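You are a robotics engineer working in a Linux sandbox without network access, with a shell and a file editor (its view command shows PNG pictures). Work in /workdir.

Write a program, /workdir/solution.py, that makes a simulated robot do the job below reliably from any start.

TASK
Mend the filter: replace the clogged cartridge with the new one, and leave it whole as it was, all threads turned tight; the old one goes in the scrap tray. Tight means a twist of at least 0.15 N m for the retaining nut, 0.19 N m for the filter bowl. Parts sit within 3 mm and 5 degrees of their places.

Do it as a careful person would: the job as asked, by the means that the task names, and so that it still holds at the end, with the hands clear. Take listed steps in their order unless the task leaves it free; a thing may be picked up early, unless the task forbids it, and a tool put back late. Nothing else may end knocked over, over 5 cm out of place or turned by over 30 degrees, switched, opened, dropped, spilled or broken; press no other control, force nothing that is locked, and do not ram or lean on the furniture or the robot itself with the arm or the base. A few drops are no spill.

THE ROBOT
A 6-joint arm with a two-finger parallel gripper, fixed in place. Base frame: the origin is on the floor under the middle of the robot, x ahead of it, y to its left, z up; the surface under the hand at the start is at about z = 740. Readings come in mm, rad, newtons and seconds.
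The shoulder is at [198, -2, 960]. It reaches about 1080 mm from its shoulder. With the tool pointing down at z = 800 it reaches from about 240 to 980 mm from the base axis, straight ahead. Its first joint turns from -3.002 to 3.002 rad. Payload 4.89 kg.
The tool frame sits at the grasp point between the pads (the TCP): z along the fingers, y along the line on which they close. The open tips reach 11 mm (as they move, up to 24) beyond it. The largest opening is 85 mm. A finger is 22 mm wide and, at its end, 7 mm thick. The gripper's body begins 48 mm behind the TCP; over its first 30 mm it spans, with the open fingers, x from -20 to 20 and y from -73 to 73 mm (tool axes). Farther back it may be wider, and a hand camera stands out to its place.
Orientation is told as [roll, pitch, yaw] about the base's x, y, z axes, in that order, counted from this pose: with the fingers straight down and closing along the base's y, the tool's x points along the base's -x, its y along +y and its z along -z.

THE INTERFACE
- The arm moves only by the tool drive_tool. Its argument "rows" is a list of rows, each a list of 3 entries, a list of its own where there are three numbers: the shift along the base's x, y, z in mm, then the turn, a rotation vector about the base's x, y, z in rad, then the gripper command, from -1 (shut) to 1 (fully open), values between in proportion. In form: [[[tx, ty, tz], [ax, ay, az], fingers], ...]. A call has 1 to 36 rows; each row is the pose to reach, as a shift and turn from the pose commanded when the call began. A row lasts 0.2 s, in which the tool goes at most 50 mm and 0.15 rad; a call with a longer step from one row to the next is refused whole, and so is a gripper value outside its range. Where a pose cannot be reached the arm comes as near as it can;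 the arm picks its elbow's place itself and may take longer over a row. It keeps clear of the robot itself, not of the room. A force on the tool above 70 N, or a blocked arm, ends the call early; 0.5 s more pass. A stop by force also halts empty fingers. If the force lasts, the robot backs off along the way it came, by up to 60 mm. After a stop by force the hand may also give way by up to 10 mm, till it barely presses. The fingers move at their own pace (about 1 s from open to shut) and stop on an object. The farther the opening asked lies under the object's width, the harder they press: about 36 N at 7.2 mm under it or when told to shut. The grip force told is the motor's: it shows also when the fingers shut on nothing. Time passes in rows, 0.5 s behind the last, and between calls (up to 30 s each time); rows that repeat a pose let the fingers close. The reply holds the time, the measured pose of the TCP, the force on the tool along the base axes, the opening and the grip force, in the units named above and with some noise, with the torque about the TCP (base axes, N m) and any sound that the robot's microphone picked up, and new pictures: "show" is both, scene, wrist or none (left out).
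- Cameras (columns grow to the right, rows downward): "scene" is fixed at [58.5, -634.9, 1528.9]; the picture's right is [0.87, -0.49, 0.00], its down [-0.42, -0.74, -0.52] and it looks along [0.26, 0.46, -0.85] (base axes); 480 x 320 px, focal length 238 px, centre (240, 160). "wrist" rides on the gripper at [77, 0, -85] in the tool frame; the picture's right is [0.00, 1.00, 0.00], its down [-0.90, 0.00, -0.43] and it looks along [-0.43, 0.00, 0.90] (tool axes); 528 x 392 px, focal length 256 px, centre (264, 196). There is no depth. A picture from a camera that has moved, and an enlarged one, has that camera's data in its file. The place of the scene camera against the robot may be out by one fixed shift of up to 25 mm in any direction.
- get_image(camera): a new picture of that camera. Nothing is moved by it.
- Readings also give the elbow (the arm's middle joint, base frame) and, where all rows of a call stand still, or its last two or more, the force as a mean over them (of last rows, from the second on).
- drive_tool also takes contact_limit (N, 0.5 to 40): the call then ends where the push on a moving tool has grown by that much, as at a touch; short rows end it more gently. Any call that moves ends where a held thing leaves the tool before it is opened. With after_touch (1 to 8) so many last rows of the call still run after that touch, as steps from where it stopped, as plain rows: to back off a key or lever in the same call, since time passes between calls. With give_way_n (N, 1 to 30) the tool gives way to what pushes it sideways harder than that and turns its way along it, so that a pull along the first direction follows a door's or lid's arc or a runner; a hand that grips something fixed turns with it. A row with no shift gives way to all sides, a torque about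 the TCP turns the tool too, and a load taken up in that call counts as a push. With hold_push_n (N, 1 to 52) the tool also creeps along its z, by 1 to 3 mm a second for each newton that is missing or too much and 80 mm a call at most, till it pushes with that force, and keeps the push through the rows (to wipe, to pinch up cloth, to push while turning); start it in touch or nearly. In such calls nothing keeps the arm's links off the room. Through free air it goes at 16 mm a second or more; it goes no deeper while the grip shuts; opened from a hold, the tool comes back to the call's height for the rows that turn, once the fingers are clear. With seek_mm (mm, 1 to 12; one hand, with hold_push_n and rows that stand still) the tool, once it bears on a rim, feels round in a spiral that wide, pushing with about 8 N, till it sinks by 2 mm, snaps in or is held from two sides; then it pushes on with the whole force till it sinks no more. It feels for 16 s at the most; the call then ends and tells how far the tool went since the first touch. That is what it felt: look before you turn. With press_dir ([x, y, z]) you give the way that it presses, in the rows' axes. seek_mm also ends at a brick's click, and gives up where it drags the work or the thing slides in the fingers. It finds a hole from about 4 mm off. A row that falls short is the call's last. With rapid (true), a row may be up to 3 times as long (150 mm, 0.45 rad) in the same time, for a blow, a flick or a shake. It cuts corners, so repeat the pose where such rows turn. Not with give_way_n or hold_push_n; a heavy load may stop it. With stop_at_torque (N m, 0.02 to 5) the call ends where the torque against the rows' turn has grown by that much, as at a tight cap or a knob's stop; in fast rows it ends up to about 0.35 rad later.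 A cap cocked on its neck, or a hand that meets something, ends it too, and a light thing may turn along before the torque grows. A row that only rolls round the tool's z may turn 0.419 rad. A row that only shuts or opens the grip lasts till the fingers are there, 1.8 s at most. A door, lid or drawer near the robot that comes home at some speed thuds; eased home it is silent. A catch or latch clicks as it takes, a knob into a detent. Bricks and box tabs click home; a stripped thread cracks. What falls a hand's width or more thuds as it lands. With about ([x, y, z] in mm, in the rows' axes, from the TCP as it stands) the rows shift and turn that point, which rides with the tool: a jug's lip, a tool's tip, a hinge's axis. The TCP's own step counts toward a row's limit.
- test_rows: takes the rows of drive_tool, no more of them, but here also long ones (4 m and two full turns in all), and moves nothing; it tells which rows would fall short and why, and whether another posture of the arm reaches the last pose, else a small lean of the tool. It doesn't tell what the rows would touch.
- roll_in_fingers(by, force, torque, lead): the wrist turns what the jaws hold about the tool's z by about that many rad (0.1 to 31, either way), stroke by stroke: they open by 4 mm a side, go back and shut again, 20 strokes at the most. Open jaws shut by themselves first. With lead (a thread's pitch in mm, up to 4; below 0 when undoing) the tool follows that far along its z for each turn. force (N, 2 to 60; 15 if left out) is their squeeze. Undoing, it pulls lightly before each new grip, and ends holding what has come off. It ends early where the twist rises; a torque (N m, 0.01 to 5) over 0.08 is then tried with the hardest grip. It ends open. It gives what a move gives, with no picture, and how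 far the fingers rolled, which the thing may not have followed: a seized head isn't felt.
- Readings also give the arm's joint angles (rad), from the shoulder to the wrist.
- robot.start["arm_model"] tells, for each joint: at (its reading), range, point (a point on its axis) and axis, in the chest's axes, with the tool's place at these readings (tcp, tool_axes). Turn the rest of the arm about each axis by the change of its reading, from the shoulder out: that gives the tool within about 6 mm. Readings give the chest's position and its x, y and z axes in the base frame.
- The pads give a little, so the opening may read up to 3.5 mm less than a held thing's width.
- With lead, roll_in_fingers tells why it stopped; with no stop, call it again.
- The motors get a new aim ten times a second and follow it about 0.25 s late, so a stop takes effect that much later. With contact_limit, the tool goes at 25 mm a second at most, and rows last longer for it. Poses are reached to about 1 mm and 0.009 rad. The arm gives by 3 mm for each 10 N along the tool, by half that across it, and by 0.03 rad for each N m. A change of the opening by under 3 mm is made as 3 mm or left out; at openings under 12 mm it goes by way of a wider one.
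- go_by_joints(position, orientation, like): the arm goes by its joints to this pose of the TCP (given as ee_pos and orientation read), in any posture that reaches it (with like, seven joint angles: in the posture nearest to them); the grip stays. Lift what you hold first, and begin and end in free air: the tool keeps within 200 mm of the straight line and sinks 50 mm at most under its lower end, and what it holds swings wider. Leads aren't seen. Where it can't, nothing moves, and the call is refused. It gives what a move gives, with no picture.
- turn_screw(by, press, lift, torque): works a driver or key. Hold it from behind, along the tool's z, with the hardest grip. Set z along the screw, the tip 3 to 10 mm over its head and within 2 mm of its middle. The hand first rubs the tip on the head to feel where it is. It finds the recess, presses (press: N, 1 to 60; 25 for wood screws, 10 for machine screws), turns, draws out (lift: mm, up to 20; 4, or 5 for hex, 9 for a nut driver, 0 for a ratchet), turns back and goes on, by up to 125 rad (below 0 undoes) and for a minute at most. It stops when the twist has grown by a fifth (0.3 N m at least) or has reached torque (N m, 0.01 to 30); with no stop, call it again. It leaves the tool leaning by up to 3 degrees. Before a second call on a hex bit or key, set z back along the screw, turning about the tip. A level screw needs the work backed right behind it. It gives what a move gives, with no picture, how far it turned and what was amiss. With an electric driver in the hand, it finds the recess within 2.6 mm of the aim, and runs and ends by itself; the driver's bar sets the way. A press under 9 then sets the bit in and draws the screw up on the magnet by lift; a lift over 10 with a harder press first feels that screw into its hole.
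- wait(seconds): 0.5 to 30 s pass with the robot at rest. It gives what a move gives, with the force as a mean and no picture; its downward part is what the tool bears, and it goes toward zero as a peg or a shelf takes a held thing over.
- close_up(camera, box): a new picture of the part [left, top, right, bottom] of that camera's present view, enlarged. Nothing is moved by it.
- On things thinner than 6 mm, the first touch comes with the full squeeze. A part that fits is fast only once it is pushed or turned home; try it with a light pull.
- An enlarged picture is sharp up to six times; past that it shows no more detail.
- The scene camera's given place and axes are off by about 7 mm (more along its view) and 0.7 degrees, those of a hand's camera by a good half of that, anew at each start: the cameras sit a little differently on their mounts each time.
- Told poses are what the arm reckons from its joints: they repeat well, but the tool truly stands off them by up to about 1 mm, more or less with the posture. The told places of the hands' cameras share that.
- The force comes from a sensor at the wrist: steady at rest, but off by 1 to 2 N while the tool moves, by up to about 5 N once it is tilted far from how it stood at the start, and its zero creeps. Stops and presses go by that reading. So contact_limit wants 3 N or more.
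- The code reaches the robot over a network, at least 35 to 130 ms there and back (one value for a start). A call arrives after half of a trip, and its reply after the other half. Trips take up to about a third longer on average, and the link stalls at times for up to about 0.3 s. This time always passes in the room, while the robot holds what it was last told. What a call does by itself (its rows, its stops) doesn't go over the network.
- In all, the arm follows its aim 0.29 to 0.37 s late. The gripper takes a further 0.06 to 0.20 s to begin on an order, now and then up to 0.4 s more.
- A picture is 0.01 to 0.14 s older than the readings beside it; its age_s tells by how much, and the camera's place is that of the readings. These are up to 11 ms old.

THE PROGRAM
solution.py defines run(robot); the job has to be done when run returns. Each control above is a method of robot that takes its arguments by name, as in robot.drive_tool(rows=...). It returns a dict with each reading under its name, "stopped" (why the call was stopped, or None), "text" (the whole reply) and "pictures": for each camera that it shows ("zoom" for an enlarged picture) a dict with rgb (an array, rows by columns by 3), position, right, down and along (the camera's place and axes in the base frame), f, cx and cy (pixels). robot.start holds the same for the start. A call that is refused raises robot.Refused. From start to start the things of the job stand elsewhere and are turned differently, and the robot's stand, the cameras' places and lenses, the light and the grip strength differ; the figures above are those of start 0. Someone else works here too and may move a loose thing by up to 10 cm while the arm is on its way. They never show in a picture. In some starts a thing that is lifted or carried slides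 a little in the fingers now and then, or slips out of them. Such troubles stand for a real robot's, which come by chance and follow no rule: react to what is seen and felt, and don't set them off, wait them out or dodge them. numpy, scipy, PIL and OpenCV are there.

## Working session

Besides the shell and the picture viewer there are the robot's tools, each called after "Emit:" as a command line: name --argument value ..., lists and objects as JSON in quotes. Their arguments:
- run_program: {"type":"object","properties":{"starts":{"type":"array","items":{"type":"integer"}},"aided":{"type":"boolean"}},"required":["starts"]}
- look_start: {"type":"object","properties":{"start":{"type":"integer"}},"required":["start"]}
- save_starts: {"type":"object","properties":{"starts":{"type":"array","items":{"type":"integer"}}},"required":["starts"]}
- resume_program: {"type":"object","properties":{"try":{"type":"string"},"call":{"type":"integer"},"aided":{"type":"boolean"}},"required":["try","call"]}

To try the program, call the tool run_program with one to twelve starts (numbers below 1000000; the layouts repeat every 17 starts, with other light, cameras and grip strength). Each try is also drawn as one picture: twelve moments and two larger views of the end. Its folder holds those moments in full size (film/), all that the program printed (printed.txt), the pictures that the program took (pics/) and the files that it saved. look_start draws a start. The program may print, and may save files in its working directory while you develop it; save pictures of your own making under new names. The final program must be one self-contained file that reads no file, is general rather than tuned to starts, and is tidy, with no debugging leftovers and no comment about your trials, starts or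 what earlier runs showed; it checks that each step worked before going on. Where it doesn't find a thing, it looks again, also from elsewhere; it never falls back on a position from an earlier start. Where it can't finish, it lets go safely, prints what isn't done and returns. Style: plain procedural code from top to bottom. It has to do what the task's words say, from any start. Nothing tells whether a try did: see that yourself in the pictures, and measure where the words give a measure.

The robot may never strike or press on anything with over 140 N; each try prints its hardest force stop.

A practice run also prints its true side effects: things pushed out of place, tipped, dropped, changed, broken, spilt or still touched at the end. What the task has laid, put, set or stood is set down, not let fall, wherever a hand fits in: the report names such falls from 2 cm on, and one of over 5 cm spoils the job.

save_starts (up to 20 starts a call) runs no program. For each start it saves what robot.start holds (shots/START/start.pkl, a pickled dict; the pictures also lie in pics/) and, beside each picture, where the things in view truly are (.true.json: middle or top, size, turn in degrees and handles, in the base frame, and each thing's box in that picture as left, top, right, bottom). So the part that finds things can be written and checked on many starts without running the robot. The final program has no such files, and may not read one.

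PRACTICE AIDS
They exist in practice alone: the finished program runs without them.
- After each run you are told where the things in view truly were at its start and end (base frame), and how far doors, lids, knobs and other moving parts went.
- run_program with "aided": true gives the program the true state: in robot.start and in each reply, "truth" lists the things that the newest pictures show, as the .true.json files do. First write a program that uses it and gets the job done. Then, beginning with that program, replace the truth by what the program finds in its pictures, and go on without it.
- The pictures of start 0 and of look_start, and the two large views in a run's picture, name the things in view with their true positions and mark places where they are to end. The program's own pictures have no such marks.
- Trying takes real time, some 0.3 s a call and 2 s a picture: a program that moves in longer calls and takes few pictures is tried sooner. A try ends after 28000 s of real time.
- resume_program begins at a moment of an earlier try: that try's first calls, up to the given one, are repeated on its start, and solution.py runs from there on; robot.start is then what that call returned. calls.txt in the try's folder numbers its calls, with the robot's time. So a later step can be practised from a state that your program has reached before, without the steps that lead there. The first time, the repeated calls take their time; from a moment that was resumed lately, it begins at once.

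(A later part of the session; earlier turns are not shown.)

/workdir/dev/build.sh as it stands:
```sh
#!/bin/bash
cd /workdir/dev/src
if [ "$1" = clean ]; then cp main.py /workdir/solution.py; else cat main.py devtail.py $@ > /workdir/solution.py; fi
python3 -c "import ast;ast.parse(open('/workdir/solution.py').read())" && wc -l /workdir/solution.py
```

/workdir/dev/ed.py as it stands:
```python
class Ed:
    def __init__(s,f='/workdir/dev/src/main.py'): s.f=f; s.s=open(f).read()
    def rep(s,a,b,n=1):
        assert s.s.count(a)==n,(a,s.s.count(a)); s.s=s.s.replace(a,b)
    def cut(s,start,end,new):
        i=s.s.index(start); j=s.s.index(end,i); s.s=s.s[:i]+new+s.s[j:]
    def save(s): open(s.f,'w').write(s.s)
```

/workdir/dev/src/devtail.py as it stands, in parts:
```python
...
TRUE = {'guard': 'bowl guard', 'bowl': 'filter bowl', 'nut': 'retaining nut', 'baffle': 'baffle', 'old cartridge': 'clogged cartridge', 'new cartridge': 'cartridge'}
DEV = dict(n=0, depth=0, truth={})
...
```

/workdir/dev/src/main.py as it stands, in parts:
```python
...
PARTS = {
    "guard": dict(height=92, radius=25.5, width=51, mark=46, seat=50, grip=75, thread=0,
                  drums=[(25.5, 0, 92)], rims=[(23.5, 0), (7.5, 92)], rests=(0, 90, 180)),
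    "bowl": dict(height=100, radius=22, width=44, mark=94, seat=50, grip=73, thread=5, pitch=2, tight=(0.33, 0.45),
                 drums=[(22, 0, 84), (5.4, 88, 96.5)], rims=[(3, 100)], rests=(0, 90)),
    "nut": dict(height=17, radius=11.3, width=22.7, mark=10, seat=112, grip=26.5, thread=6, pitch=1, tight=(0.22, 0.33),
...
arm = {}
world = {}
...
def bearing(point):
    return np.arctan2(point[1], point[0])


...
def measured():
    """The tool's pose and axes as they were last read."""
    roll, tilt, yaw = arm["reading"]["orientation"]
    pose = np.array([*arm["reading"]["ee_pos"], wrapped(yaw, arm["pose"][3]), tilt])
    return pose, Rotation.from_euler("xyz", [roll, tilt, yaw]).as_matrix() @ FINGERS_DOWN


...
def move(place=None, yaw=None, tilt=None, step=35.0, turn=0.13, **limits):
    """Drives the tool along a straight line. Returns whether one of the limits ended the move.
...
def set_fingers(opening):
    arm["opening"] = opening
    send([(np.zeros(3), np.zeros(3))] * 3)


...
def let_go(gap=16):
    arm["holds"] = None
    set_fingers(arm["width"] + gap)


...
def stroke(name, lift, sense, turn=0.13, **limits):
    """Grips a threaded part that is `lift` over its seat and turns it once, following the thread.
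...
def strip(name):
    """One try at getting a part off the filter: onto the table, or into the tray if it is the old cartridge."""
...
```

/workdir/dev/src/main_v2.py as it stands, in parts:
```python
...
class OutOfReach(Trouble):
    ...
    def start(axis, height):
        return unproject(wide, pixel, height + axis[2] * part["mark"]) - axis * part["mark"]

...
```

```bash
cd /workdir; grep -n -A6 "> unscrew nut" runs/030_start118/log.txt | cut -c1-140; grep -A6 "> unscrew bowl" runs/030_start118/log.txt | cut -c1-140; cat > dev/src/x_probe.py <<'E'
def _run(robot):
    arm.update(robot=robot, reading=robot.start, pose=np.zeros(5), opening=50, holds=None)
    arm["pose"][3] = bearing(robot.start['ee_pos'])
    arm["pose"], arm["axes"] = measured()
    world.update(fitted=set())
    name = 'retaining nut' if abs(robot.start['grip_width']) < 45 else 'filter bowl'
    def yaw():
        return [(t['yaw']) for t in robot.get_image(camera='wrist')['truth'] if t['name'] == name][0]
    for sense, n, d in PLAN:
        z = arm['reading']['ft_torque'][2]; set_fingers(0); y0 = measured()[0][3]; out = [f"{arm['reading']['ft_torque'][2] - z:.2f}:{yaw():.0f}"]
        for k in range(n):
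            move(yaw=arm['pose'][3] + sense * d)
            T = arm['reading']['ft_torque'][2] - z
            out.append(f"{T:.2f}:{yaw():.0f}({np.degrees(measured()[0][3] - y0):.0f})")
            if abs(T) > 0.36: break
        print(name, 'tighten' if sense < 0 else 'undo', ' '.join(out))
        set_fingers(arm['reading']['grip_width'] + 12)
PLAN = [(-1, 16, 0.06), (1, 16, 0.06)]
E
cd dev; ./build.sh x_probe.py
```

```text
242:         > unscrew nut 0.00
243-           > stroke nut 0.00 1
244- 101         drive n13 t230.0 p[520.9, -750.5, 878.8] o[0.002, 0.004, -2.316] F[-0.1, 0.2, 0.5] Tz0.03 w36.9 g0.0   
245- 102         drive n3 t231.8 p[520.5, -750.2, 878.9] o[0.0, 0.004, -2.314] F[-2.1, 1.6, 0.3] Tz0.05 w22.4 g33.2   
246- 103         drive n23 t237.1 p[521.1, -750.0, 879.4] o[0.0, 0.002, 0.389] F[-3.0, 1.9, 0.6] Tz0.02 w22.4 g32.9   
247-           < stroke  (2.70,False)
248- 104       drive n3 t238.4 p[521.1, -750.0, 879.4] o[0.002, 0.0, 0.389] F[-3.0, 2.1, -5.6] Tz0.01 w22.4 g32.9   
         > unscrew bowl 0.22
           > stroke bowl 0.22 1
  52         drive n13 t102.8 p[521.1, -750.9, 863.8] o[0.003, -0.003, -2.318] F[0.2, 0.2, 0.3] Tz0.02 w58.5 g0.1   
  53         drive n3 t104.4 p[520.4, -750.3, 864.1] o[0.0, -0.003, -2.318] F[-2.8, 3.3, 0.2] Tz0.03 w44.1 g32.3   
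  54         drive n23 t109.7 p[521.2, -749.7, 865.1] o[0.0, -0.002, 0.382] F[-0.3, 1.2, -0.3] Tz0.01 w44.1 g32.5   
           < stroke  (2.70,False)
  55       drive n3 t111.0 p[521.2, -749.7, 865.1] o[0.0, -0.002, 0.382] F[1.2, 2.4, -4.9] Tz0.02 w44.1 g32.5   
1317 /workdir/solution.py
```

Emit:
resume_program --try "030_start118" --call 377 --aided true

```text
start 118: the program ran to its end; ended at 986 s after 70 calls; force stops 0; side effects: none; picture: runs/033_start118/film.png
truly, at the start (base frame, mm): cartridge middle [342.0, -791.0, 757.0], turned -145.0 degrees; bowl guard middle [520.0, -750.0, 836.0], turned 180.0 degrees; scrap tray top [265.0, -663.0, 744.0], turned -123.0 degrees
truly, at the end (base frame, mm): cartridge middle [520.0, -750.0, 824.0], turned -133.0 degrees; baffle middle [520.0, -750.0, 846.0], turned 179.0 degrees; retaining nut middle [520.0, -750.0, 860.0], turned -105.0 degrees; filter bowl middle [540.0, -611.0, 790.0], turned -42.0 degrees; bowl guard middle [420.0, -650.0, 786.0], turned 178.0 degrees; leaflet middle [535.0, -1033.0, 873.0], turned 177.0 degrees; scrap tray middle [265.0, -663.0, 752.0], turned -123.0 degrees
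retaining nut tighten 0.04:-130 0.20:-132(-3) 0.22:-134(-6) 0.19:-136(-10) 0.18:-136(-13) 0.19:-137(-17) 0.12:-137(-20) 0.12:-137(-24) 0.11:-137(-28) 0.08:-137(-31) 0.12:-137(-34) 0.13:-137(-38) 0.27:-138(-41) 0.18:-138(-45) 0.14:-139(-48) 0.15:-139(-51) 0.15:-139(-55)
retaining nut undo -0.01:-139 -0.21:-139(3) -0.07:-138(7) -0.03:-138(10) -0.09:-138(14) -0.05:-138(17) -0.07:-137(20) -0.18:-136(24) -0.12:-133(27) -0.14:-130(31) -0.11:-126(34) -0.10:-123(38) -0.08:-119(41) -0.05:-116(45) -0.05:-113(48) -0.05:-109(51) -0.05:-105(55)
calls 70 cpu 1
```

```bash
cd /workdir/dev; sed -i 's/^PLAN = .*/PLAN = [(1, 20, 0.06)]/; s/if abs(T) > 0.36: break/pass/' src/x_probe.py; ./build.sh x_probe.py
```

```text
1317 /workdir/solution.py
```

Emit:
resume_program --try "030_start118" --call 101 --aided true

```text
start 118: the program ran to its end; ended at 260 s after 43 calls; force stops 0; side effects: none; picture: runs/034_start118/film.png
truly, at the start (base frame, mm): cartridge middle [342.0, -791.0, 757.0], turned -145.0 degrees; bowl guard middle [520.0, -750.0, 836.0], turned 180.0 degrees; scrap tray top [265.0, -663.0, 744.0], turned -123.0 degrees
truly, at the end (base frame, mm): cartridge middle [342.0, -791.0, 757.0], turned -145.0 degrees; baffle middle [520.0, -750.0, 846.0], turned -179.0 degrees; retaining nut middle [520.0, -750.0, 861.0], turned -113.0 degrees; filter bowl middle [540.0, -611.0, 790.0], turned -42.0 degrees; bowl guard middle [420.0, -650.0, 786.0], turned 178.0 degrees; clogged cartridge middle [520.0, -750.0, 824.0], turned -179.0 degrees; leaflet middle [535.0, -1033.0, 873.0], turned 177.0 degrees; scrap tray middle [265.0, -663.0, 752.0], turned -123.0 degrees
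retaining nut undo 0.02:180 -0.23:-177(3) -0.17:-174(6) -0.13:-170(10) -0.16:-167(13) -0.14:-163(17) -0.08:-159(21) -0.07:-155(24) -0.01:-152(28) -0.02:-148(31) -0.04:-145(34) -0.01:-142(38) -0.01:-138(41) 0.01:-135(45) -0.01:-132(48) 0.01:-129(52) -0.01:-126(55) -0.02:-123(58) 0.01:-119(62) -0.02:-116(65) -0.01:-113(69)
calls 43 cpu 0
```

Emit:
resume_program --try "030_start118" --call 52 --aided true

```text
start 118: the program ran to its end; ended at 133 s after 43 calls; force stops 0; side effects: none; picture: runs/035_start118/film.png
truly, at the start (base frame, mm): cartridge middle [342.0, -791.0, 757.0], turned -145.0 degrees; bowl guard middle [520.0, -750.0, 836.0], turned 180.0 degrees; scrap tray top [265.0, -663.0, 744.0], turned -123.0 degrees
truly, at the end (base frame, mm): cartridge middle [342.0, -791.0, 757.0], turned -145.0 degrees; baffle middle [520.0, -750.0, 846.0], turned -180.0 degrees; retaining nut middle [520.0, -750.0, 860.0], turned -180.0 degrees; filter bowl middle [520.0, -750.0, 840.0], turned -111.0 degrees; bowl guard middle [420.0, -650.0, 786.0], turned 178.0 degrees; clogged cartridge middle [520.0, -750.0, 824.0], turned 180.0 degrees; leaflet middle [535.0, -1033.0, 873.0], turned 177.0 degrees; scrap tray middle [265.0, -663.0, 752.0], turned -123.0 degrees
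filter bowl undo 0.00:180 -0.34:-177(3) -0.33:-173(7) -0.28:-170(10) -0.25:-167(13) -0.20:-163(17) -0.14:-160(20) -0.11:-156(24) -0.07:-153(28) -0.06:-149(31) -0.05:-146(35) -0.06:-142(38) -0.04:-139(42) -0.06:-136(45) -0.05:-132(48) -0.06:-129(52) -0.05:-125(55) -0.05:-122(59) -0.05:-118(62) -0.05:-115(65) -0.05:-111(69)
calls 43 cpu 0
```

Emit:
resume_program --try "030_start118" --call 377 --aided true

```text
start 118: the program ran to its end; ended at 965 s after 43 calls; force stops 0; side effects: none; picture: runs/036_start118/film.png
truly, at the start (base frame, mm): cartridge middle [342.0, -791.0, 757.0], turned -145.0 degrees; bowl guard middle [520.0, -750.0, 836.0], turned 180.0 degrees; scrap tray top [265.0, -663.0, 744.0], turned -123.0 degrees
truly, at the end (base frame, mm): cartridge middle [520.0, -750.0, 824.0], turned -133.0 degrees; baffle middle [520.0, -750.0, 846.0], turned 180.0 degrees; retaining nut middle [520.0, -750.0, 860.0], turned -64.0 degrees; filter bowl middle [540.0, -611.0, 790.0], turned -42.0 degrees; bowl guard middle [420.0, -650.0, 786.0], turned 178.0 degrees; leaflet middle [535.0, -1033.0, 873.0], turned 177.0 degrees; scrap tray middle [265.0, -663.0, 752.0], turned -123.0 degrees
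retaining nut undo 0.04:-130 -0.14:-129(3) -0.13:-126(6) -0.11:-123(10) -0.06:-119(14) -0.05:-116(17) -0.03:-112(20) -0.03:-109(24) -0.02:-106(27) -0.03:-102(31) -0.04:-99(34) -0.02:-95(38) -0.04:-92(41) -0.01:-88(44) -0.03:-85(48) -0.02:-81(51) -0.01:-78(55) -0.01:-74(58) -0.01:-71(62) 0.00:-68(65) 0.01:-64(69)
calls 43 cpu 0
```

```bash
cd /workdir/dev; cat > src/x_probe.py <<'E'
def _run(robot):
    arm.update(robot=robot, reading=robot.start, pose=np.zeros(5), opening=50, holds=None)
    arm["pose"][3] = bearing(robot.start['ee_pos'])
    arm["pose"], arm["axes"] = measured()
    world.update(fitted=set())
    name = 'retaining nut' if abs(robot.start['grip_width']) < 45 else 'filter bowl'
    def yaw():
        return [(t['yaw']) for t in robot.get_image(camera='wrist')['truth'] if t['name'] == name][0]
    home = arm['pose'].copy(); W = robot.start['grip_width']
    def show(tag):
        r = arm['reading']; print(tag, f"T{r['ft_torque'][2]:.2f} F{r['force']} w{r['grip_width']} g{r['grasp_force']} hand{np.degrees(measured()[0][3] - home[3]):.0f} nut{yaw():.0f}")
    def turn(by, rate=0.04, **kw):
        set_fingers(0); move(yaw=arm['pose'][3] + by, turn=rate, **kw); show(f'turn {by} {rate} {kw}')
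        if kw and not DEV.get('said'): DEV['said'] = 1; print(arm['reading']['stopped'])
        set_fingers(W); move(home[:3], home[3], 0.0)
    def roll(**kw):
        arm['reading'] = robot.roll_in_fingers(**kw); arm['pose'], arm['axes'] = measured(); show(f'roll {kw}')
        print([l for l in arm['reading']['text'].split('\n') if not l.split(':')[0].strip() in arm['reading']][:6]); set_fingers(W); move(home[:3], home[3], 0.0)
    def back(to):
        turn(np.radians(to - yaw()))
    exec(PLAN)
PLAN = '''
turn(-0.6, stop_at_torque=0.33); turn(-0.6, stop_at_torque=0.33); turn(-0.6, stop_at_torque=0.45); back(-118)
turn(-0.5); turn(-0.5); turn(-1.0); back(-118)
turn(-0.8, 0.13); turn(-0.8, 0.13); back(-118)
roll(by=2, force=60, torque=0.25, lead=1); roll(by=2, force=60, torque=0.3, lead=1)
'''
E
./build.sh x_probe.py
```

```text
1326 /workdir/solution.py
```

Emit:
resume_program --try "030_start118" --call 377 --aided true

```text
start 118: the program ran to its end; ended at 1067 s after 67 calls; force stops 0; side effects: none; picture: runs/037_start118/film.png
truly, at the start (base frame, mm): cartridge middle [342.0, -791.0, 757.0], turned -145.0 degrees; bowl guard middle [520.0, -750.0, 836.0], turned 180.0 degrees; scrap tray top [265.0, -663.0, 744.0], turned -123.0 degrees
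truly, at the end (base frame, mm): cartridge middle [520.0, -750.0, 824.0], turned -133.0 degrees; baffle middle [520.0, -750.0, 846.0], turned 179.0 degrees; retaining nut middle [520.0, -750.0, 860.0], turned -136.0 degrees; filter bowl middle [540.0, -611.0, 790.0], turned -42.0 degrees; bowl guard middle [420.0, -650.0, 786.0], turned 178.0 degrees; leaflet middle [535.0, -1033.0, 873.0], turned 177.0 degrees; scrap tray middle [265.0, -663.0, 752.0], turned -123.0 degrees
turn -0.6 0.04 {'stop_at_torque': 0.33} T-0.16 F[0.5, -0.3, 0.2] w22.4 g32.8 hand-2 nut-132
stopped in row 3: the torque grew by the amount asked; the commanded pose is now the measured one
turn -0.6 0.04 {'stop_at_torque': 0.33} T-0.14 F[0.3, -0.2, 0.4] w22.4 g32.8 hand-3 nut-132
turn -0.6 0.04 {'stop_at_torque': 0.45} T0.16 F[-0.4, 1.0, 1.5] w22.0 g32.9 hand-34 nut-136
turn 0.3141592653589793 0.04 {} T-0.04 F[1.2, -1.8, 0.3] w22.4 g32.6 hand18 nut-119
turn -0.5 0.04 {} T0.18 F[0.9, 0.6, 1.3] w22.4 g32.8 hand-28 nut-128
turn -0.5 0.04 {} T0.05 F[1.3, -1.8, 0.3] w22.4 g32.3 hand-28 nut-136
turn -1.0 0.04 {} T0.14 F[0.3, -0.4, 0.3] w22.8 g32.9 hand-57 nut-138
turn 0.3490658503988659 0.04 {} T-0.04 F[0.1, 0.7, 0.8] w22.4 g32.4 hand20 nut-118
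turn -0.8 0.13 {} T0.17 F[-0.1, -1.8, 0.0] w22.8 g32.5 hand-45 nut-136
turn -0.8 0.13 {} T0.24 F[-0.4, -1.3, 0.5] w22.8 g32.7 hand-45 nut-137
turn 0.33161255787892263 0.04 {} T-0.06 F[-0.3, 1.2, 1.2] w22.4 g33.1 hand19 nut-118
roll {'by': 2, 'force': 60, 'torque': 0.25, 'lead': 1} T0.00 F[0.5, -0.8, 0.2] w33.8 g0.1 hand-23 nut-125
[]
roll {'by': 2, 'force': 60, 'torque': 0.3, 'lead': 1} T0.02 F[0.6, -0.5, 0.2] w34.6 g0.1 hand-8 nut-136
[]
calls 67 cpu 0
```

```bash
cd /workdir; grep -A1 "stop_at_torque': 0.33}" runs/029_start110/log.txt | grep drive | head -1 | cut -c1-120; for f in runs/0[12]*_start*/log.txt runs/030*/log.txt; do grep "w22\.[0-9] g[1-9]" $f | head -20 | sed 's/.* g\([0-9.]*\) .*/\1/' | sort -n | sed -n 10p; done | sort -n | tr '\n' ' '; cd dev; python3 - <<'E'
s=open('src/x_probe.py').read()
s=s.replace("    exec(PLAN)","""    def wound():
        set_fingers(0); y0 = yaw(); out = []
        for k in range(14):
            move(yaw=arm['pose'][3] + 0.06); out.append(((yaw() - y0) % 360, -arm['reading']['ft_torque'][2]))
        set_fingers(W); move(home[:3], home[3], 0.0)
        a, T = np.array(out).T; a[a > 300] = 0; k = (0.25 if 'nut' in name else 0.34) / 28.6
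        r = least_squares(lambda x: x[0] + k * np.maximum(x[1] - a, 0) - T, [0.02, 20])
        print('from', y0, 'wound', r.x.round(2), 'free at', round(y0 + r.x[1]), 'T', T.round(2))
    exec(PLAN)""")
s=s[:s.index("PLAN = '''")]+'''PLAN = """
wound(); turn(-1.0); turn(-2.0); turn(-2.0); turn(-2.0, 0.13); turn(-2.0, 0.13); turn(-1, 0.015); wound()
"""
'''
open('src/x_probe.py','w').write(s)
E
./build.sh x_probe.py
```

```text
 369       drive n24 t899.6 p[570.2, -650.3, 878.7] o[-0.003, 0.002, 0.204] F[-0.1, -0.7, 0.3] Tz-0.21 w22.3 g28.9 {'sto
26.8 26.9 27.8 28.6 28.8 28.8 28.8 28.9 29.8 29.8 30.6 30.9 31.7 31.7 31.8 31.9 32.7 32.8 33.6 33.7 33.7 33.8 33.9 34.7 34.9 35.7 35.7 35.7 35.8 35.8 36.7 36.8 37.8 38.8 38.8 39.7 39.8 40.9 41.8 42.8 42.8 42.8 43.7 43.8 43.8 43.8 44.8 1331 /workdir/solution.py
```

Emit:
resume_program --try "029_start110" --call 370 --aided true

```text
start 110: the program ran to its end; ended at 1052 s after 101 calls; force stops 0; side effects: none; picture: runs/038_start110/film.png
truly, at the start (base frame, mm): cartridge middle [380.0, -724.0, 757.0], turned -69.0 degrees; filter bowl middle [570.0, -650.0, 840.0], turned 180.0 degrees; bowl guard middle [570.0, -650.0, 836.0], turned 180.0 degrees; scrap tray top [403.0, -577.0, 744.0], turned -63.0 degrees; scrap tray middle [403.0, -577.0, 752.0], turned -63.0 degrees
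truly, at the end (base frame, mm): cartridge middle [570.0, -650.0, 824.0], turned -56.0 degrees; baffle middle [569.0, -650.0, 846.0], turned 179.0 degrees; retaining nut middle [570.0, -650.0, 860.0], turned 75.0 degrees; filter bowl middle [651.0, -530.0, 790.0], turned -38.0 degrees; bowl guard middle [530.0, -509.0, 786.0], turned -175.0 degrees; scrap tray top [403.0, -577.0, 744.0], turned -63.0 degrees; scrap tray middle [403.0, -577.0, 752.0], turned -63.0 degrees; leaflet middle [514.0, -895.0, 873.0], turned -178.0 degrees
from 88.0 wound [ 0.02 13.76] free at 102 T [ 0.09  0.11  0.04  0.05  0.04  0.04  0.02  0.01 -0.    0.01  0.02  0.03  0.01  0.02]
turn -1.0 0.04 {} T0.17 F[-0.5, -3.3, -0.3] w22.1 g28.6 hand-57 nut91
turn -2.0 0.04 {} T0.05 F[-3.7, 0.4, 0.1] w22.8 g28.7 hand-114 nut78
turn -2.0 0.04 {} T0.14 F[-3.5, 0.4, 0.2] w22.8 g29.2 hand-114 nut74
turn -2.0 0.13 {} T0.22 F[-3.0, -1.8, 0.0] w22.8 g28.5 hand-114 nut73
turn -2.0 0.13 {} T0.20 F[-3.7, 0.5, 0.0] w22.8 g28.3 hand-114 nut72
turn -1 0.015 {} T0.25 F[-2.5, -2.0, 0.0] w22.8 g28.9 hand-57 nut69
from 69.0 wound [ 0.11 -8.77] free at 60 T [ 0.06  0.02 -0.01  0.13  0.19  0.2   0.21  0.15  0.09  0.09  0.08  0.02  0.11  0.14]
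calls 101 cpu 1
```

```bash
cd /workdir; for f in runs/02[1-9]_start*/log.txt runs/030*/log.txt; do g=$(grep "w22\.[0-9] g[1-9]" $f | head -20 | sed 's/.* g\([0-9.]*\) .*/\1/' | sort -n | sed -n 10p); [ -n "$g" ] && echo $g $f $(grep "stop_at_torque': 0.33}" $f | grep " w2[123]\." | tail -1 | awk '{print $1+1}') $(grep "stop_at_torque': 0.45}" $f | tail -1 | awk '{print $1+1}'); done | sort -n | sed -n '1,4p;$!{h;d};' ; for f in runs/02[1-9]_start*/log.txt runs/030*/log.txt; do g=$(grep "w22\.[0-9] g[1-9]" $f | head -20 | sed 's/.* g\([0-9.]*\) .*/\1/' | sort -n | sed -n 10p); [ -n "$g" ] && echo $g $f $(grep "stop_at_torque': 0.33}" $f | grep " w2[123]\." | tail -1 | awk '{print $1+1}') $(grep "stop_at_torque': 0.45}" $f | tail -1 | awk '{print $1+1}'); done | sort -n | tail -5
cd dev; python3 - <<'E'
s=open('src/x_probe.py').read()
s=s.replace("nut{yaw():.0f}\")","nut{yaw():.0f}\", [l for l in r['text'].split('\\n') if 'heard' in l])")
s=s[:s.index('PLAN = """')]+'''PLAN = """
wound(); turn(-1.0)
for k in range(4): turn(-1.8)
for k in range(3): turn(-1.8, 0.015)
"""
'''
open('src/x_probe.py','w').write(s)
E
./build.sh x_probe.py
```

```text
27.8 runs/021_start8/log.txt 366 425
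28.8 runs/025_start24/log.txt
28.8 runs/026_start24/log.txt 370 490
28.8 runs/029_start110/log.txt 370 430
42.8 runs/030_start117/log.txt 369 429
43.7 runs/021_start7/log.txt
43.8 runs/029_start106/log.txt 369 429
43.8 runs/030_start123/log.txt 369 430
44.8 runs/021_start23/log.txt 366 425
1333 /workdir/solution.py
```

Emit:
resume_program --try "021_start23" --call 366 --aided true

```text
start 23: the program ran to its end; ended at 1173 s after 92 calls; force stops 0; side effects: none; picture: runs/039_start23/film.png
truly, at the start (base frame, mm): cartridge middle [480.0, 388.0, 757.0], turned -19.0 degrees; bowl guard middle [600.0, 570.0, 836.0], turned -90.0 degrees; scrap tray top [618.0, 234.0, 744.0], turned 17.0 degrees; scrap tray middle [618.0, 234.0, 752.0], turned 17.0 degrees
truly, at the end (base frame, mm): cartridge middle [600.0, 570.0, 824.0], turned -15.0 degrees; baffle middle [600.0, 570.0, 846.0], turned -92.0 degrees; retaining nut middle [600.0, 570.0, 860.0], turned 143.0 degrees; filter bowl middle [460.0, 591.0, 790.0], turned 49.0 degrees; bowl guard middle [500.0, 471.0, 786.0], turned -90.0 degrees; clogged cartridge middle [619.0, 235.0, 761.0], turned -56.0 degrees; scrap tray top [618.0, 234.0, 744.0], turned 17.0 degrees; leaflet middle [845.0, 633.0, 873.0], turned -103.0 degrees; scrap tray middle [618.0, 234.0, 752.0], turned 17.0 degrees
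from -170.0 wound [ 0.02 15.42] free at -155 T [ 0.13  0.06  0.09  0.03  0.05  0.04  0.02 -0.01  0.02  0.01  0.02  0.02 -0.01  0.01]
turn -1.0 0.04 {} T0.22 F[-0.4, 0.2, 0.0] w22.0 g44.8 hand-57 nut-167 []
turn -1.8 0.04 {} T0.15 F[2.1, -0.9, -0.5] w22.9 g44.7 hand-103 nut168 []
turn -1.8 0.04 {} T0.22 F[0.0, -0.4, 0.0] w22.9 g44.5 hand-103 nut165 []
turn -1.8 0.04 {} T0.34 F[0.3, -3.1, -2.9] w22.9 g44.7 hand-103 nut161 []
turn -1.8 0.04 {} T0.39 F[-0.2, -4.1, 1.1] w22.9 g44.9 hand-102 nut158 []
turn -1.8 0.015 {} T0.42 F[-0.7, 0.7, -1.2] w22.3 g44.8 hand-103 nut152 []
turn -1.8 0.015 {} T0.18 F[-0.8, -2.0, 0.7] w22.0 g45.0 hand-103 nut147 []
turn -1.8 0.015 {} T0.11 F[1.6, -1.2, -1.3] w22.3 g44.3 hand-103 nut143 []
calls 92 cpu 1
```

Emit:
resume_program --try "021_start23" --call 425 --aided true

```text
start 23: the program ran to its end; ended at 1313 s after 92 calls; force stops 0; side effects: none; picture: runs/040_start23/film.png
truly, at the start (base frame, mm): cartridge middle [480.0, 388.0, 757.0], turned -19.0 degrees; bowl guard middle [600.0, 570.0, 836.0], turned -90.0 degrees; scrap tray top [618.0, 234.0, 744.0], turned 17.0 degrees; scrap tray middle [618.0, 234.0, 752.0], turned 17.0 degrees
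truly, at the end (base frame, mm): cartridge middle [600.0, 570.0, 824.0], turned -15.0 degrees; baffle middle [600.0, 570.0, 846.0], turned -92.0 degrees; retaining nut middle [600.0, 570.0, 860.0], turned -170.0 degrees; filter bowl middle [600.0, 570.0, 840.0], turned -140.0 degrees; bowl guard middle [500.0, 471.0, 786.0], turned -90.0 degrees; clogged cartridge middle [619.0, 235.0, 761.0], turned -56.0 degrees; scrap tray top [618.0, 234.0, 744.0], turned 17.0 degrees; leaflet middle [845.0, 633.0, 873.0], turned -103.0 degrees; scrap tray middle [618.0, 234.0, 752.0], turned 17.0 degrees
from -139.0 wound [ 0.02 28.54] free at -110 T [0.33 0.28 0.26 0.21 0.17 0.12 0.06 0.03 0.02 0.03 0.01 0.03 0.01 0.02]
turn -1.0 0.04 {} T1.05 F[-1.6, 0.2, -2.8] w43.9 g44.7 hand-56 nut-140 []
turn -1.8 0.04 {} T0.94 F[-0.8, 0.1, 0.2] w43.9 g44.9 hand-102 nut-140 []
turn -1.8 0.04 {} T1.01 F[-0.9, 0.7, -0.2] w43.9 g44.4 hand-101 nut-140 []
turn -1.8 0.04 {} T0.97 F[-0.4, 0.3, 0.1] w43.9 g44.7 hand-101 nut-140 []
turn -1.8 0.04 {} T0.99 F[-0.7, -0.2, -0.4] w43.9 g44.5 hand-102 nut-140 []
turn -1.8 0.015 {} T1.01 F[-0.7, -0.4, -0.2] w43.9 g44.7 hand-101 nut-140 []
turn -1.8 0.015 {} T0.99 F[-1.3, -0.4, 1.7] w43.9 g44.5 hand-101 nut-140 []
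turn -1.8 0.015 {} T1.02 F[-0.9, -0.3, 0.0] w43.9 g44.2 hand-101 nut-140 []
calls 92 cpu 1
```

Emit:
resume_program --try "021_start8" --call 425 --aided true

```text
start 8: the program ran to its end; ended at 1300 s after 92 calls; force stops 0; side effects: none; picture: runs/041_start8/film.png
truly, at the start (base frame, mm): cartridge middle [380.0, -724.0, 757.0], turned -69.0 degrees; filter bowl middle [570.0, -650.0, 840.0], turned 180.0 degrees; bowl guard middle [570.0, -650.0, 836.0], turned 180.0 degrees; scrap tray top [403.0, -577.0, 744.0], turned -63.0 degrees
truly, at the end (base frame, mm): cartridge middle [570.0, -650.0, 824.0], turned -56.0 degrees; baffle middle [570.0, -650.0, 846.0], turned 179.0 degrees; retaining nut middle [570.0, -650.0, 860.0], turned 106.0 degrees; filter bowl middle [570.0, -650.0, 840.0], turned 131.0 degrees; bowl guard middle [530.0, -511.0, 786.0], turned -175.0 degrees; clogged cartridge middle [404.0, -579.0, 761.0], turned -130.0 degrees; scrap tray top [403.0, -577.0, 744.0], turned -63.0 degrees; scrap tray middle [403.0, -577.0, 752.0], turned -63.0 degrees; leaflet middle [514.0, -895.0, 873.0], turned -178.0 degrees
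from 132.0 wound [ 0.03 28.2 ] free at 160 T [0.35 0.33 0.26 0.21 0.17 0.13 0.08 0.04 0.03 0.03 0.03 0.04 0.04 0.03]
turn -1.0 0.04 {} T0.53 F[-1.9, 2.4, 0.6] w43.9 g27.8 hand-56 nut131 []
turn -1.8 0.04 {} T0.54 F[2.8, 1.8, 0.2] w43.9 g27.8 hand-102 nut131 []
turn -1.8 0.04 {} T0.50 F[3.0, 2.0, 0.7] w43.9 g27.6 hand-102 nut131 []
turn -1.8 0.04 {} T0.59 F[1.9, 2.0, 3.1] w43.9 g27.2 hand-102 nut131 []
turn -1.8 0.04 {} T0.57 F[1.0, 3.9, 0.9] w43.9 g28.1 hand-102 nut131 []
turn -1.8 0.015 {} T0.56 F[0.7, 3.7, 0.8] w43.9 g27.9 hand-102 nut131 []
turn -1.8 0.015 {} T0.62 F[3.3, 2.9, 0.4] w43.9 g27.6 hand-102 nut131 []
turn -1.8 0.015 {} T0.57 F[1.0, 3.4, 0.8] w43.9 g28.1 hand-102 nut131 []
calls 92 cpu 1
```

```bash
cd /workdir/dev; python3 - <<'E'
from ed import Ed
e=Ed()
e.rep('tight=(0.22, 0.33)','tight=(0.22, 0.7)')
e.rep('# tight: the twist to check for, and the twist to end with.','# tight: the twist that tells a thread is home, and the most to give it after that.')
e.rep('''    """Turns a part down till the twist holds on a fresh grip too, then gives it a last snug turn."""''',
'''    """Turns a part down till the twist holds on a fresh grip too, then snugs it with two slow strokes.

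    The pads creep on the narrow nut, so it only gets tight by being wound on for long while they slip.
    """''')
e.rep('''            stroke(name, max(lift, 0), -1, 0.04, stop_at_torque=final)
            let_go(12)
            return
''','''            for _ in range(2):
                stroke(name, max(lift, 0), -1, 0.04, stop_at_torque=final)
                let_go(12)
            return
''')
e.save()
E
cat > src/x_wound.py <<'E'
_screw = screw_down
def screw_down(name, lift):
    _screw(name, lift)
    def yaw():
        return [t['yaw'] for t in arm['robot'].get_image(camera='wrist')['truth'] if t['name'] == TRUE[name]][0]
    y0 = yaw(); out = []
    move(yaw=bearing(world['filter']) - 1.5); set_fingers(0); g = arm['reading']['grasp_force']; zero = 0
    for k in range(40):
        move(yaw=arm['pose'][3] + 0.08); out.append(((yaw() - y0 + 20) % 360 - 20, -arm['reading']['ft_torque'][2]))
        if k > 8 and max(t for a, t in out[-6:]) < 0.06 and out[-1][0] - out[-6][0] > 18: break
    a, T = np.array(out).T; k = (0.25 if name == 'nut' else 0.34) / 28.6; use = a > 2
    r = least_squares(lambda x: (x[0] + k * np.maximum(x[1] - a, 0) - T)[use], [0.02, 25])
    print(name, 'grip', g, 'yaw', y0, 'wound', r.x.round(2), ' '.join(f'{x:.0f}:{t:.2f}' for x, t in out))
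    set_fingers(PARTS[name]['width'] + 12)
    _screw(name, 0.2); print('  again', yaw())
E
./build.sh x_wound.py
```

```text
1318 /workdir/solution.py
```

Emit:
run_program --starts '[8,23,118,24]' --aided true

```text
start 8: the program ran to its end; ended at 1439 s after 624 calls; force stops 0; side effects: none; picture: runs/042_start8/film.png
truly, at the start (base frame, mm): cartridge middle [380.0, -724.0, 757.0], turned -69.0 degrees; filter bowl middle [570.0, -650.0, 840.0], turned 180.0 degrees; bowl guard middle [570.0, -650.0, 836.0], turned 180.0 degrees; scrap tray top [403.0, -577.0, 744.0], turned -63.0 degrees
truly, at the end (base frame, mm): cartridge middle [570.0, -650.0, 824.0], turned -56.0 degrees; retaining nut middle [570.0, -650.0, 860.0], turned 69.0 degrees; filter bowl middle [570.0, -650.0, 840.0], turned 125.0 degrees; bowl guard middle [570.0, -650.0, 836.0], turned -180.0 degrees; clogged cartridge middle [405.0, -578.0, 761.0], turned -129.0 degrees; scrap tray top [403.0, -577.0, 744.0], turned -63.0 degrees; leaflet middle [514.0, -895.0, 873.0], turned -178.0 degrees; scrap tray middle [403.0, -577.0, 752.0], turned -63.0 degrees
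nut grip 27.8 yaw 69.0 wound [ 0.04 14.4 ] 0:0.08 0:0.13 1:0.19 2:0.16 2:0.16 3:0.09 3:0.09 3:0.05 3:0.12 4:0.21 8:0.15 12:0.16 17:0.07 22:0.12 26:0.07 30:0.05 35:0.04 40:0.06 45:0.02 49:0.03 54:0.03 59:0.01 63:0.01 68:0.01
  again 69.0
Trying again: the bowl has shifted in the fingers.
bowl grip 27.2 yaw 125.0 wound [ 0.04 29.49] 3:0.35 8:0.30 13:0.25 18:0.18 22:0.12 27:0.05 32:0.04 36:0.03 41:0.04 45:0.04 50:0.04
  again 125.0
The filter has its new cartridge and is whole and tight; the old one is in the tray.
calls 624 cpu 26

start 23: the program ran to its end; ended at 1450 s after 619 calls; force stops 0; side effects: none; picture: runs/042_start23/film.png
truly, at the start (base frame, mm): cartridge middle [480.0, 388.0, 757.0], turned -19.0 degrees; bowl guard middle [600.0, 570.0, 836.0], turned -90.0 degrees; scrap tray top [618.0, 234.0, 744.0], turned 17.0 degrees; scrap tray middle [618.0, 234.0, 752.0], turned 17.0 degrees
truly, at the end (base frame, mm): retaining nut middle [600.0, 570.0, 860.0], turned 140.0 degrees; filter bowl middle [600.0, 570.0, 840.0], turned -140.0 degrees; bowl guard middle [600.0, 570.0, 836.0], turned -89.0 degrees; clogged cartridge middle [620.0, 236.0, 761.0], turned -56.0 degrees; scrap tray top [618.0, 234.0, 744.0], turned 17.0 degrees; leaflet middle [845.0, 633.0, 873.0], turned -103.0 degrees; scrap tray middle [618.0, 234.0, 752.0], turned 17.0 degrees
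nut grip 45.1 yaw 140.0 wound [ 0.04 37.58] 0:0.22 1:0.16 1:0.08 1:0.27 2:0.30 5:0.41 9:0.28 14:0.22 18:0.17 22:0.15 27:0.16 31:0.09 36:0.07 41:0.13 45:0.12 50:0.08 55:0.03 59:0.02 64:-0.03 69:0.03 73:0.01 78:-0.01
  again 140.0
bowl grip 43.0 yaw -140.0 wound [ 0.01 30.44] 5:0.32 9:0.28 14:0.23 18:0.16 23:0.08 28:0.02 32:0.01 37:0.01 41:0.01 46:0.01 50:0.02
  again -140.0
Trying again: the guard has shifted in the fingers.
The filter has its new cartridge and is whole and tight; the old one is in the tray.
calls 619 cpu 28

start 118: the program ran to its end; ended at 1342 s after 601 calls; force stops 0; side effects: none; picture: runs/042_start118/film.png
truly, at the start (base frame, mm): cartridge middle [342.0, -791.0, 757.0], turned -145.0 degrees; bowl guard middle [520.0, -750.0, 836.0], turned 180.0 degrees; scrap tray top [265.0, -663.0, 744.0], turned -123.0 degrees
truly, at the end (base frame, mm): cartridge middle [520.0, -750.0, 824.0], turned -133.0 degrees; retaining nut middle [520.0, -750.0, 860.0], turned 68.0 degrees; filter bowl middle [520.0, -750.0, 840.0], turned 132.0 degrees; bowl guard middle [520.0, -750.0, 836.0], turned 180.0 degrees; leaflet middle [535.0, -1033.0, 873.0], turned 177.0 degrees; scrap tray middle [265.0, -663.0, 752.0], turned -123.0 degrees
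nut grip 32.0 yaw 68.0 wound [ 0.03 17.41] 0:0.06 0:0.05 0:0.13 1:0.19 3:0.13 4:0.18 4:0.15 5:0.15 5:0.06 5:0.03 6:0.15 8:0.16 12:0.11 17:0.11 21:0.10 26:0.03 30:0.07 35:0.02 40:0.02 44:0.02 49:0.01 53:0.01 58:-0.00
  again 68.0
bowl grip 32.5 yaw 133.0 wound [ 0.02 27.67] 3:0.33 8:0.26 13:0.20 18:0.13 22:0.07 27:0.01 32:0.01 36:0.02 41:0.01 45:0.02 50:0.03
  again 132.0
The filter has its new cartridge and is whole and tight; the old one is in the tray.
calls 601 cpu 25

start 24: the program ran to its end; ended at 1348 s after 585 calls; force stops 0; side effects: none; picture: runs/042_start24/film.png
truly, at the start (base frame, mm): cartridge middle [414.0, -685.0, 757.0], turned 143.0 degrees; bowl guard middle [520.0, -650.0, 836.0], turned 180.0 degrees; scrap tray top [276.0, -503.0, 744.0], turned -175.0 degrees
truly, at the end (base frame, mm): retaining nut middle [520.0, -650.0, 860.0], turned 67.0 degrees; filter bowl middle [520.0, -650.0, 840.0], turned 132.0 degrees; bowl guard middle [520.0, -650.0, 836.0], turned 180.0 degrees; clogged cartridge middle [276.0, -504.0, 761.0], turned 170.0 degrees; scrap tray top [276.0, -503.0, 744.0], turned -175.0 degrees; leaflet middle [585.0, -922.0, 873.0], turned 171.0 degrees; scrap tray middle [276.0, -503.0, 752.0], turned -175.0 degrees
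nut grip 28.6 yaw 68.0 wound [ 0.03 24.99] 0:0.03 0:0.05 1:0.21 4:0.19 8:0.21 12:0.07 17:0.14 22:0.06 26:0.11 31:0.03 35:-0.01 40:0.01 44:0.02 49:0.03 54:-0.01
  again 67.0
bowl grip 28.2 yaw 132.0 wound [ 0.02 27.84] 4:0.30 9:0.26 13:0.20 18:0.15 22:0.06 27:0.03 32:0.01 36:0.03 41:0.01 45:0.03 50:0.02
  again 132.0
The filter has its new cartridge and is whole and tight; the old one is in the tray.
calls 585 cpu 24
```

```bash
cd /workdir; awk '/> put_on guard/{n++} n==1' runs/030_start113/log.txt | grep -v "fit \|best_way" | head -34 | cut -c1-210; awk '/> put_on guard/{n++} n==1' runs/029_start101/log.txt | grep -v "fit \|best_way" | sed -n 12,40p | cut -c1-210
```

```text
       > put_on guard
 448     drive n13 t1136.5 p[470.6, -508.7, 985.7] o[0.002, 0.0, -0.817] F[0.2, 0.0, -1.2] Tz-0.01 w50.8 g33.4   
 449     drive n8 t1138.8 p[470.4, -650.2, 985.3] o[-0.002, 0.002, -0.93] F[0.3, 0.0, -0.6] Tz0.01 w50.8 g33.2   
 450     close_up [115, 130, 412, 351]
         < window_phase  -0.60
 451     drive n3 t1140.6 p[470.5, -650.2, 985.7] o[0.0, 0.002, -0.948] F[0.3, 0.0, -0.3] Tz-0.02 w50.8 g33.4   
         > offset_from_grip guard
 452       close_up [114, 130, 410, 349]
         < offset_from_grip  [ 0.59  0.35 -0.  ]
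 453     drive n3 t1142.4 p[470.5, -650.2, 985.7] o[0.0, 0.002, -0.948] F[0.5, -0.1, -0.4] Tz-0.01 w50.8 g33.3   
 454       drive n24 t1148.0 p[470.5, -650.6, 890.8] o[0.0, 0.002, -0.948] F[-0.1, 0.0, -0.5] Tz0.01 w50.5 g33.3 {'contact_limit': 6}  
 455       drive n6 t1150.0 p[470.3, -650.3, 875.8] o[0.0, 0.002, -0.948] F[-0.2, 0.1, -0.5] Tz-0.01 w50.5 g33.2 {'contact_limit': 6}  
 456       drive n10 t1151.8 p[470.3, -650.2, 870.2] o[0.0, 0.002, -0.948] F[-0.2, 0.3, 0.4] Tz0.0 w50.5 g33.0 {'contact_limit': 6} stopped in row 6: the force on the tool changed by as much as was aske 
         < feel_down  129.50
         > seek 
 457       drive n3 t1157.3 p[469.1, -649.1, 870.4] o[0.002, -0.007, -0.967] F[1.7, -1.6, 0.3] Tz0.01 w50.5 g32.8 {'hold_push_n': 8, 'seek_mm': 5} stopped in row 3: it sank and bears again, or is held from two 
         < seek  129.70
       ! put_on Trouble('the guard did not go onto the filter')
     ! build Trouble('the guard did not go onto the filter')
     > free_hand 
 458   drive n10 t1160.1 p[469.3, -648.8, 985.7] o[0.002, -0.005, -0.967] F[0.3, 0.1, -0.9] Tz-0.03 w50.5 g33.4   
       > park guard
 459     drive n8 t1162.5 p[370.9, -549.6, 985.4] o[-0.002, 0.004, -0.976] F[0.4, -0.5, -0.8] Tz-0.01 w50.5 g33.1   
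         > set_down 
 460         drive n24 t1168.9 p[370.9, -549.8, 845.0] o[-0.002, 0.004, -0.976] F[0.2, 0.0, -0.5] Tz0.02 w50.5 g33.2 {'contact_limit': 4}  
 461         drive n5 t1170.8 p[370.8, -550.2, 827.1] o[-0.002, 0.004, -0.976] F[0.3, 0.0, -0.5] Tz0.0 w50.5 g32.7 {'contact_limit': 4}  
 462         drive n24 t1172.8 p[370.8, -549.8, 818.9] o[0.0, 0.002, -0.976] F[0.3, -0.1, 0.2] Tz0.02 w50.5 g33.2 {'contact_limit': 4} stopped in row 7: the force on the tool changed by as much as was aske 
           < feel_down  78.20
 463       drive n3 t1174.6 p[370.8, -549.8, 818.9] o[-0.002, 0.004, -0.976] F[0.0, -0.2, 0.3] Tz0.02 w66.3 g0.1   
 464       drive n6 t1176.5 p[370.7, -550.0, 937.0] o[-0.002, 0.004, -0.976] F[0.2, -0.2, -0.9] Tz-0.01 w66.3 g0.1   
         < set_down  True
     > build guard
       > stand_up guard
         > get_at guard
 468          HELD bowl guard [0.65 0.38 1.7 ] tilt 2
 469       drive n6 t1155.0 p[520.7, -750.8, 875.3] o[-0.002, 0.002, -0.953] F[0.8, 1.5, 0.5] Tz-0.02 w50.5 g34.2 {'contact_limit': 6}  
 469          HELD bowl guard [ 0.99 -0.04  2.3 ] tilt 2
 470       drive n10 t1156.5 p[520.7, -750.5, 871.8] o[0.0, 0.002, -0.953] F[1.0, 1.0, -0.8] Tz-0.01 w50.5 g34.3 {'contact_limit': 6} stopped in row 5: the force on the tool changed by as much as was aske 
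 470          HELD bowl guard [ 0.75 -0.28  1.8 ] tilt 2
         < feel_down  131.20
         > seek 
 471       drive n3 t1174.0 p[520.1, -749.0, 868.1] o[-0.009, -0.014, -0.958] F[-1.9, -9.5, 6.0] Tz-0.01 w50.5 g34.1 {'hold_push_n': 8, 'seek_mm': 5}  
 471          HELD bowl guard [0.49 0.2  2.1 ] tilt 1
         < seek  127.50
 472     drive n3 t1176.1 p[520.0, -749.2, 868.3] o[-0.009, -0.016, -0.96] F[0.1, 1.2, -0.7] Tz0.0 w62.3 g0.0   
 472        TRUTH bowl guard [520.0, -750.0, 837.0] yaw -179.0 tilt 0
       > snap_guard 
 473     drive n4 t1177.6 p[521.3, -743.5, 931.0] o[0.005, -0.002, -0.96] F[0.7, 1.0, -0.5] Tz-0.02 w62.3 g0.0   
 474     drive n3 t1178.9 p[520.4, -750.8, 936.5] o[0.009, 0.007, -0.969] F[0.3, 1.2, -0.5] Tz-0.01 w62.3 g0.1   
         > touch_guard 24
 475       drive n3 t1180.8 p[520.5, -750.8, 936.5] o[0.009, 0.007, -0.969] F[0.3, 1.1, -0.7] Tz-0.01 w30.4 g0.0   
 476         drive n24 t1186.3 p[520.4, -751.0, 912.8] o[0.009, 0.007, -0.969] F[0.4, 1.1, 0.0] Tz0.0 w30.4 g0.1 {'contact_limit': 24}  
 477         drive n24 t1191.6 p[519.8, -752.0, 905.8] o[0.004, 0.004, -0.969] F[-0.4, -0.4, 3.3] Tz0.0 w26.2 g0.7 {'contact_limit': 24} stopped in row 24: the force on the tool changed by as much as was ask ['
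 477            TRUTH bowl guard [520.0, -750.0, 836.0] yaw -179.0 tilt 0
           < feel_down  165.20
 478       drive n3 t1192.9 p[520.4, -750.8, 919.8] o[0.005, 0.012, -0.969] F[0.3, 0.8, -0.4] Tz-0.01 w30.4 g0.0   
         < touch_guard  0.00
         > touch_guard 4
 479       drive n3 t1194.2 p[520.4, -750.8, 919.8] o[0.005, 0.012, -0.969] F[0.3, 1.2, -0.5] Tz-0.01 w30.4 g0.1   
 480         drive n21 t1196.8 p[520.3, -751.3, 905.6] o[0.005, 0.01, -0.969] F[0.4, 1.3, 0.6] Tz0.0 w30.4 g0.1 {'contact_limit': 4} stopped in row 10: the force on the tool changed by as much as was ask 
           < feel_down  165.00
 481       drive n3 t1198.1 p[520.2, -751.2, 920.8] o[0.005, 0.012, -0.969] F[0.5, 1.3, -0.9] Tz0.0 w30.4 g0.1   
         < touch_guard  -0.20
```

```bash
cd /workdir/dev; cp src/main.py src/main_v4.py; ./build.sh clean; python3 - <<'E'
import ast,builtins,re
src=open('/workdir/solution.py').read(); t=ast.parse(src)
defs=[n.name for n in t.body if isinstance(n,(ast.FunctionDef,ast.ClassDef))]+[x.id for n in t.body if isinstance(n,ast.Assign) for tg in n.targets for x in ast.walk(tg) if isinstance(x,ast.Name)]+[a.asname or a.name for n in t.body if isinstance(n,(ast.Import,ast.ImportFrom)) for a in n.names]
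used={n.id for n in ast.walk(t) if isinstance(n,ast.Name) and isinstance(n.ctx,ast.Load)}
print('unused',[d for d in defs if d not in used])
for f in t.body:
    if isinstance(f,ast.FunctionDef):
        st={n.id for n in ast.walk(f) if isinstance(n,ast.Name) and isinstance(n.ctx,ast.Store)}|{a.arg for n in ast.walk(f) if isinstance(n,ast.arguments) for a in n.args+([n.kwarg] if n.kwarg else [])}|{n.name for n in ast.walk(f) if isinstance(n,(ast.FunctionDef,ast.ExceptHandler)) and n is not f}
        ld={n.id for n in ast.walk(f) if isinstance(n,ast.Name) and isinstance(n.ctx,ast.Load)}
        if st-ld-{'_',None}: print(f.name,'unused local',st-ld-{'_',None})
        if ld-st-set(defs)-set(dir(builtins)): print(f.name,'undefined',ld-st-set(defs)-set(dir(builtins)))
print(re.findall(r'.*\b(?:open\(|truth|pickle|trial|start \d|debug).*',src))
E
```

```text
1232 /workdir/solution.py
unused ['run']
['def trial_poses(view, pixel, name, slants, floors, count):', '                for foot, axis in trial_poses(wide, pixel, name, on_end, [0], 1) for shift in (0, -5, 5)]', '    lying = trial_poses(wide, pixel, name, [slant for slant in part["rests"] if slant % 180], [0], max(part["mark"] // 2, 12))', '    askew = (trial_poses(wide, pixel, name, on_end, [8, 50, 100], 1)', '             + trial_poses(wide, pixel, name, (40, 90, 140)[:len(on_end) + 1], [4, 50], 6))']
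```

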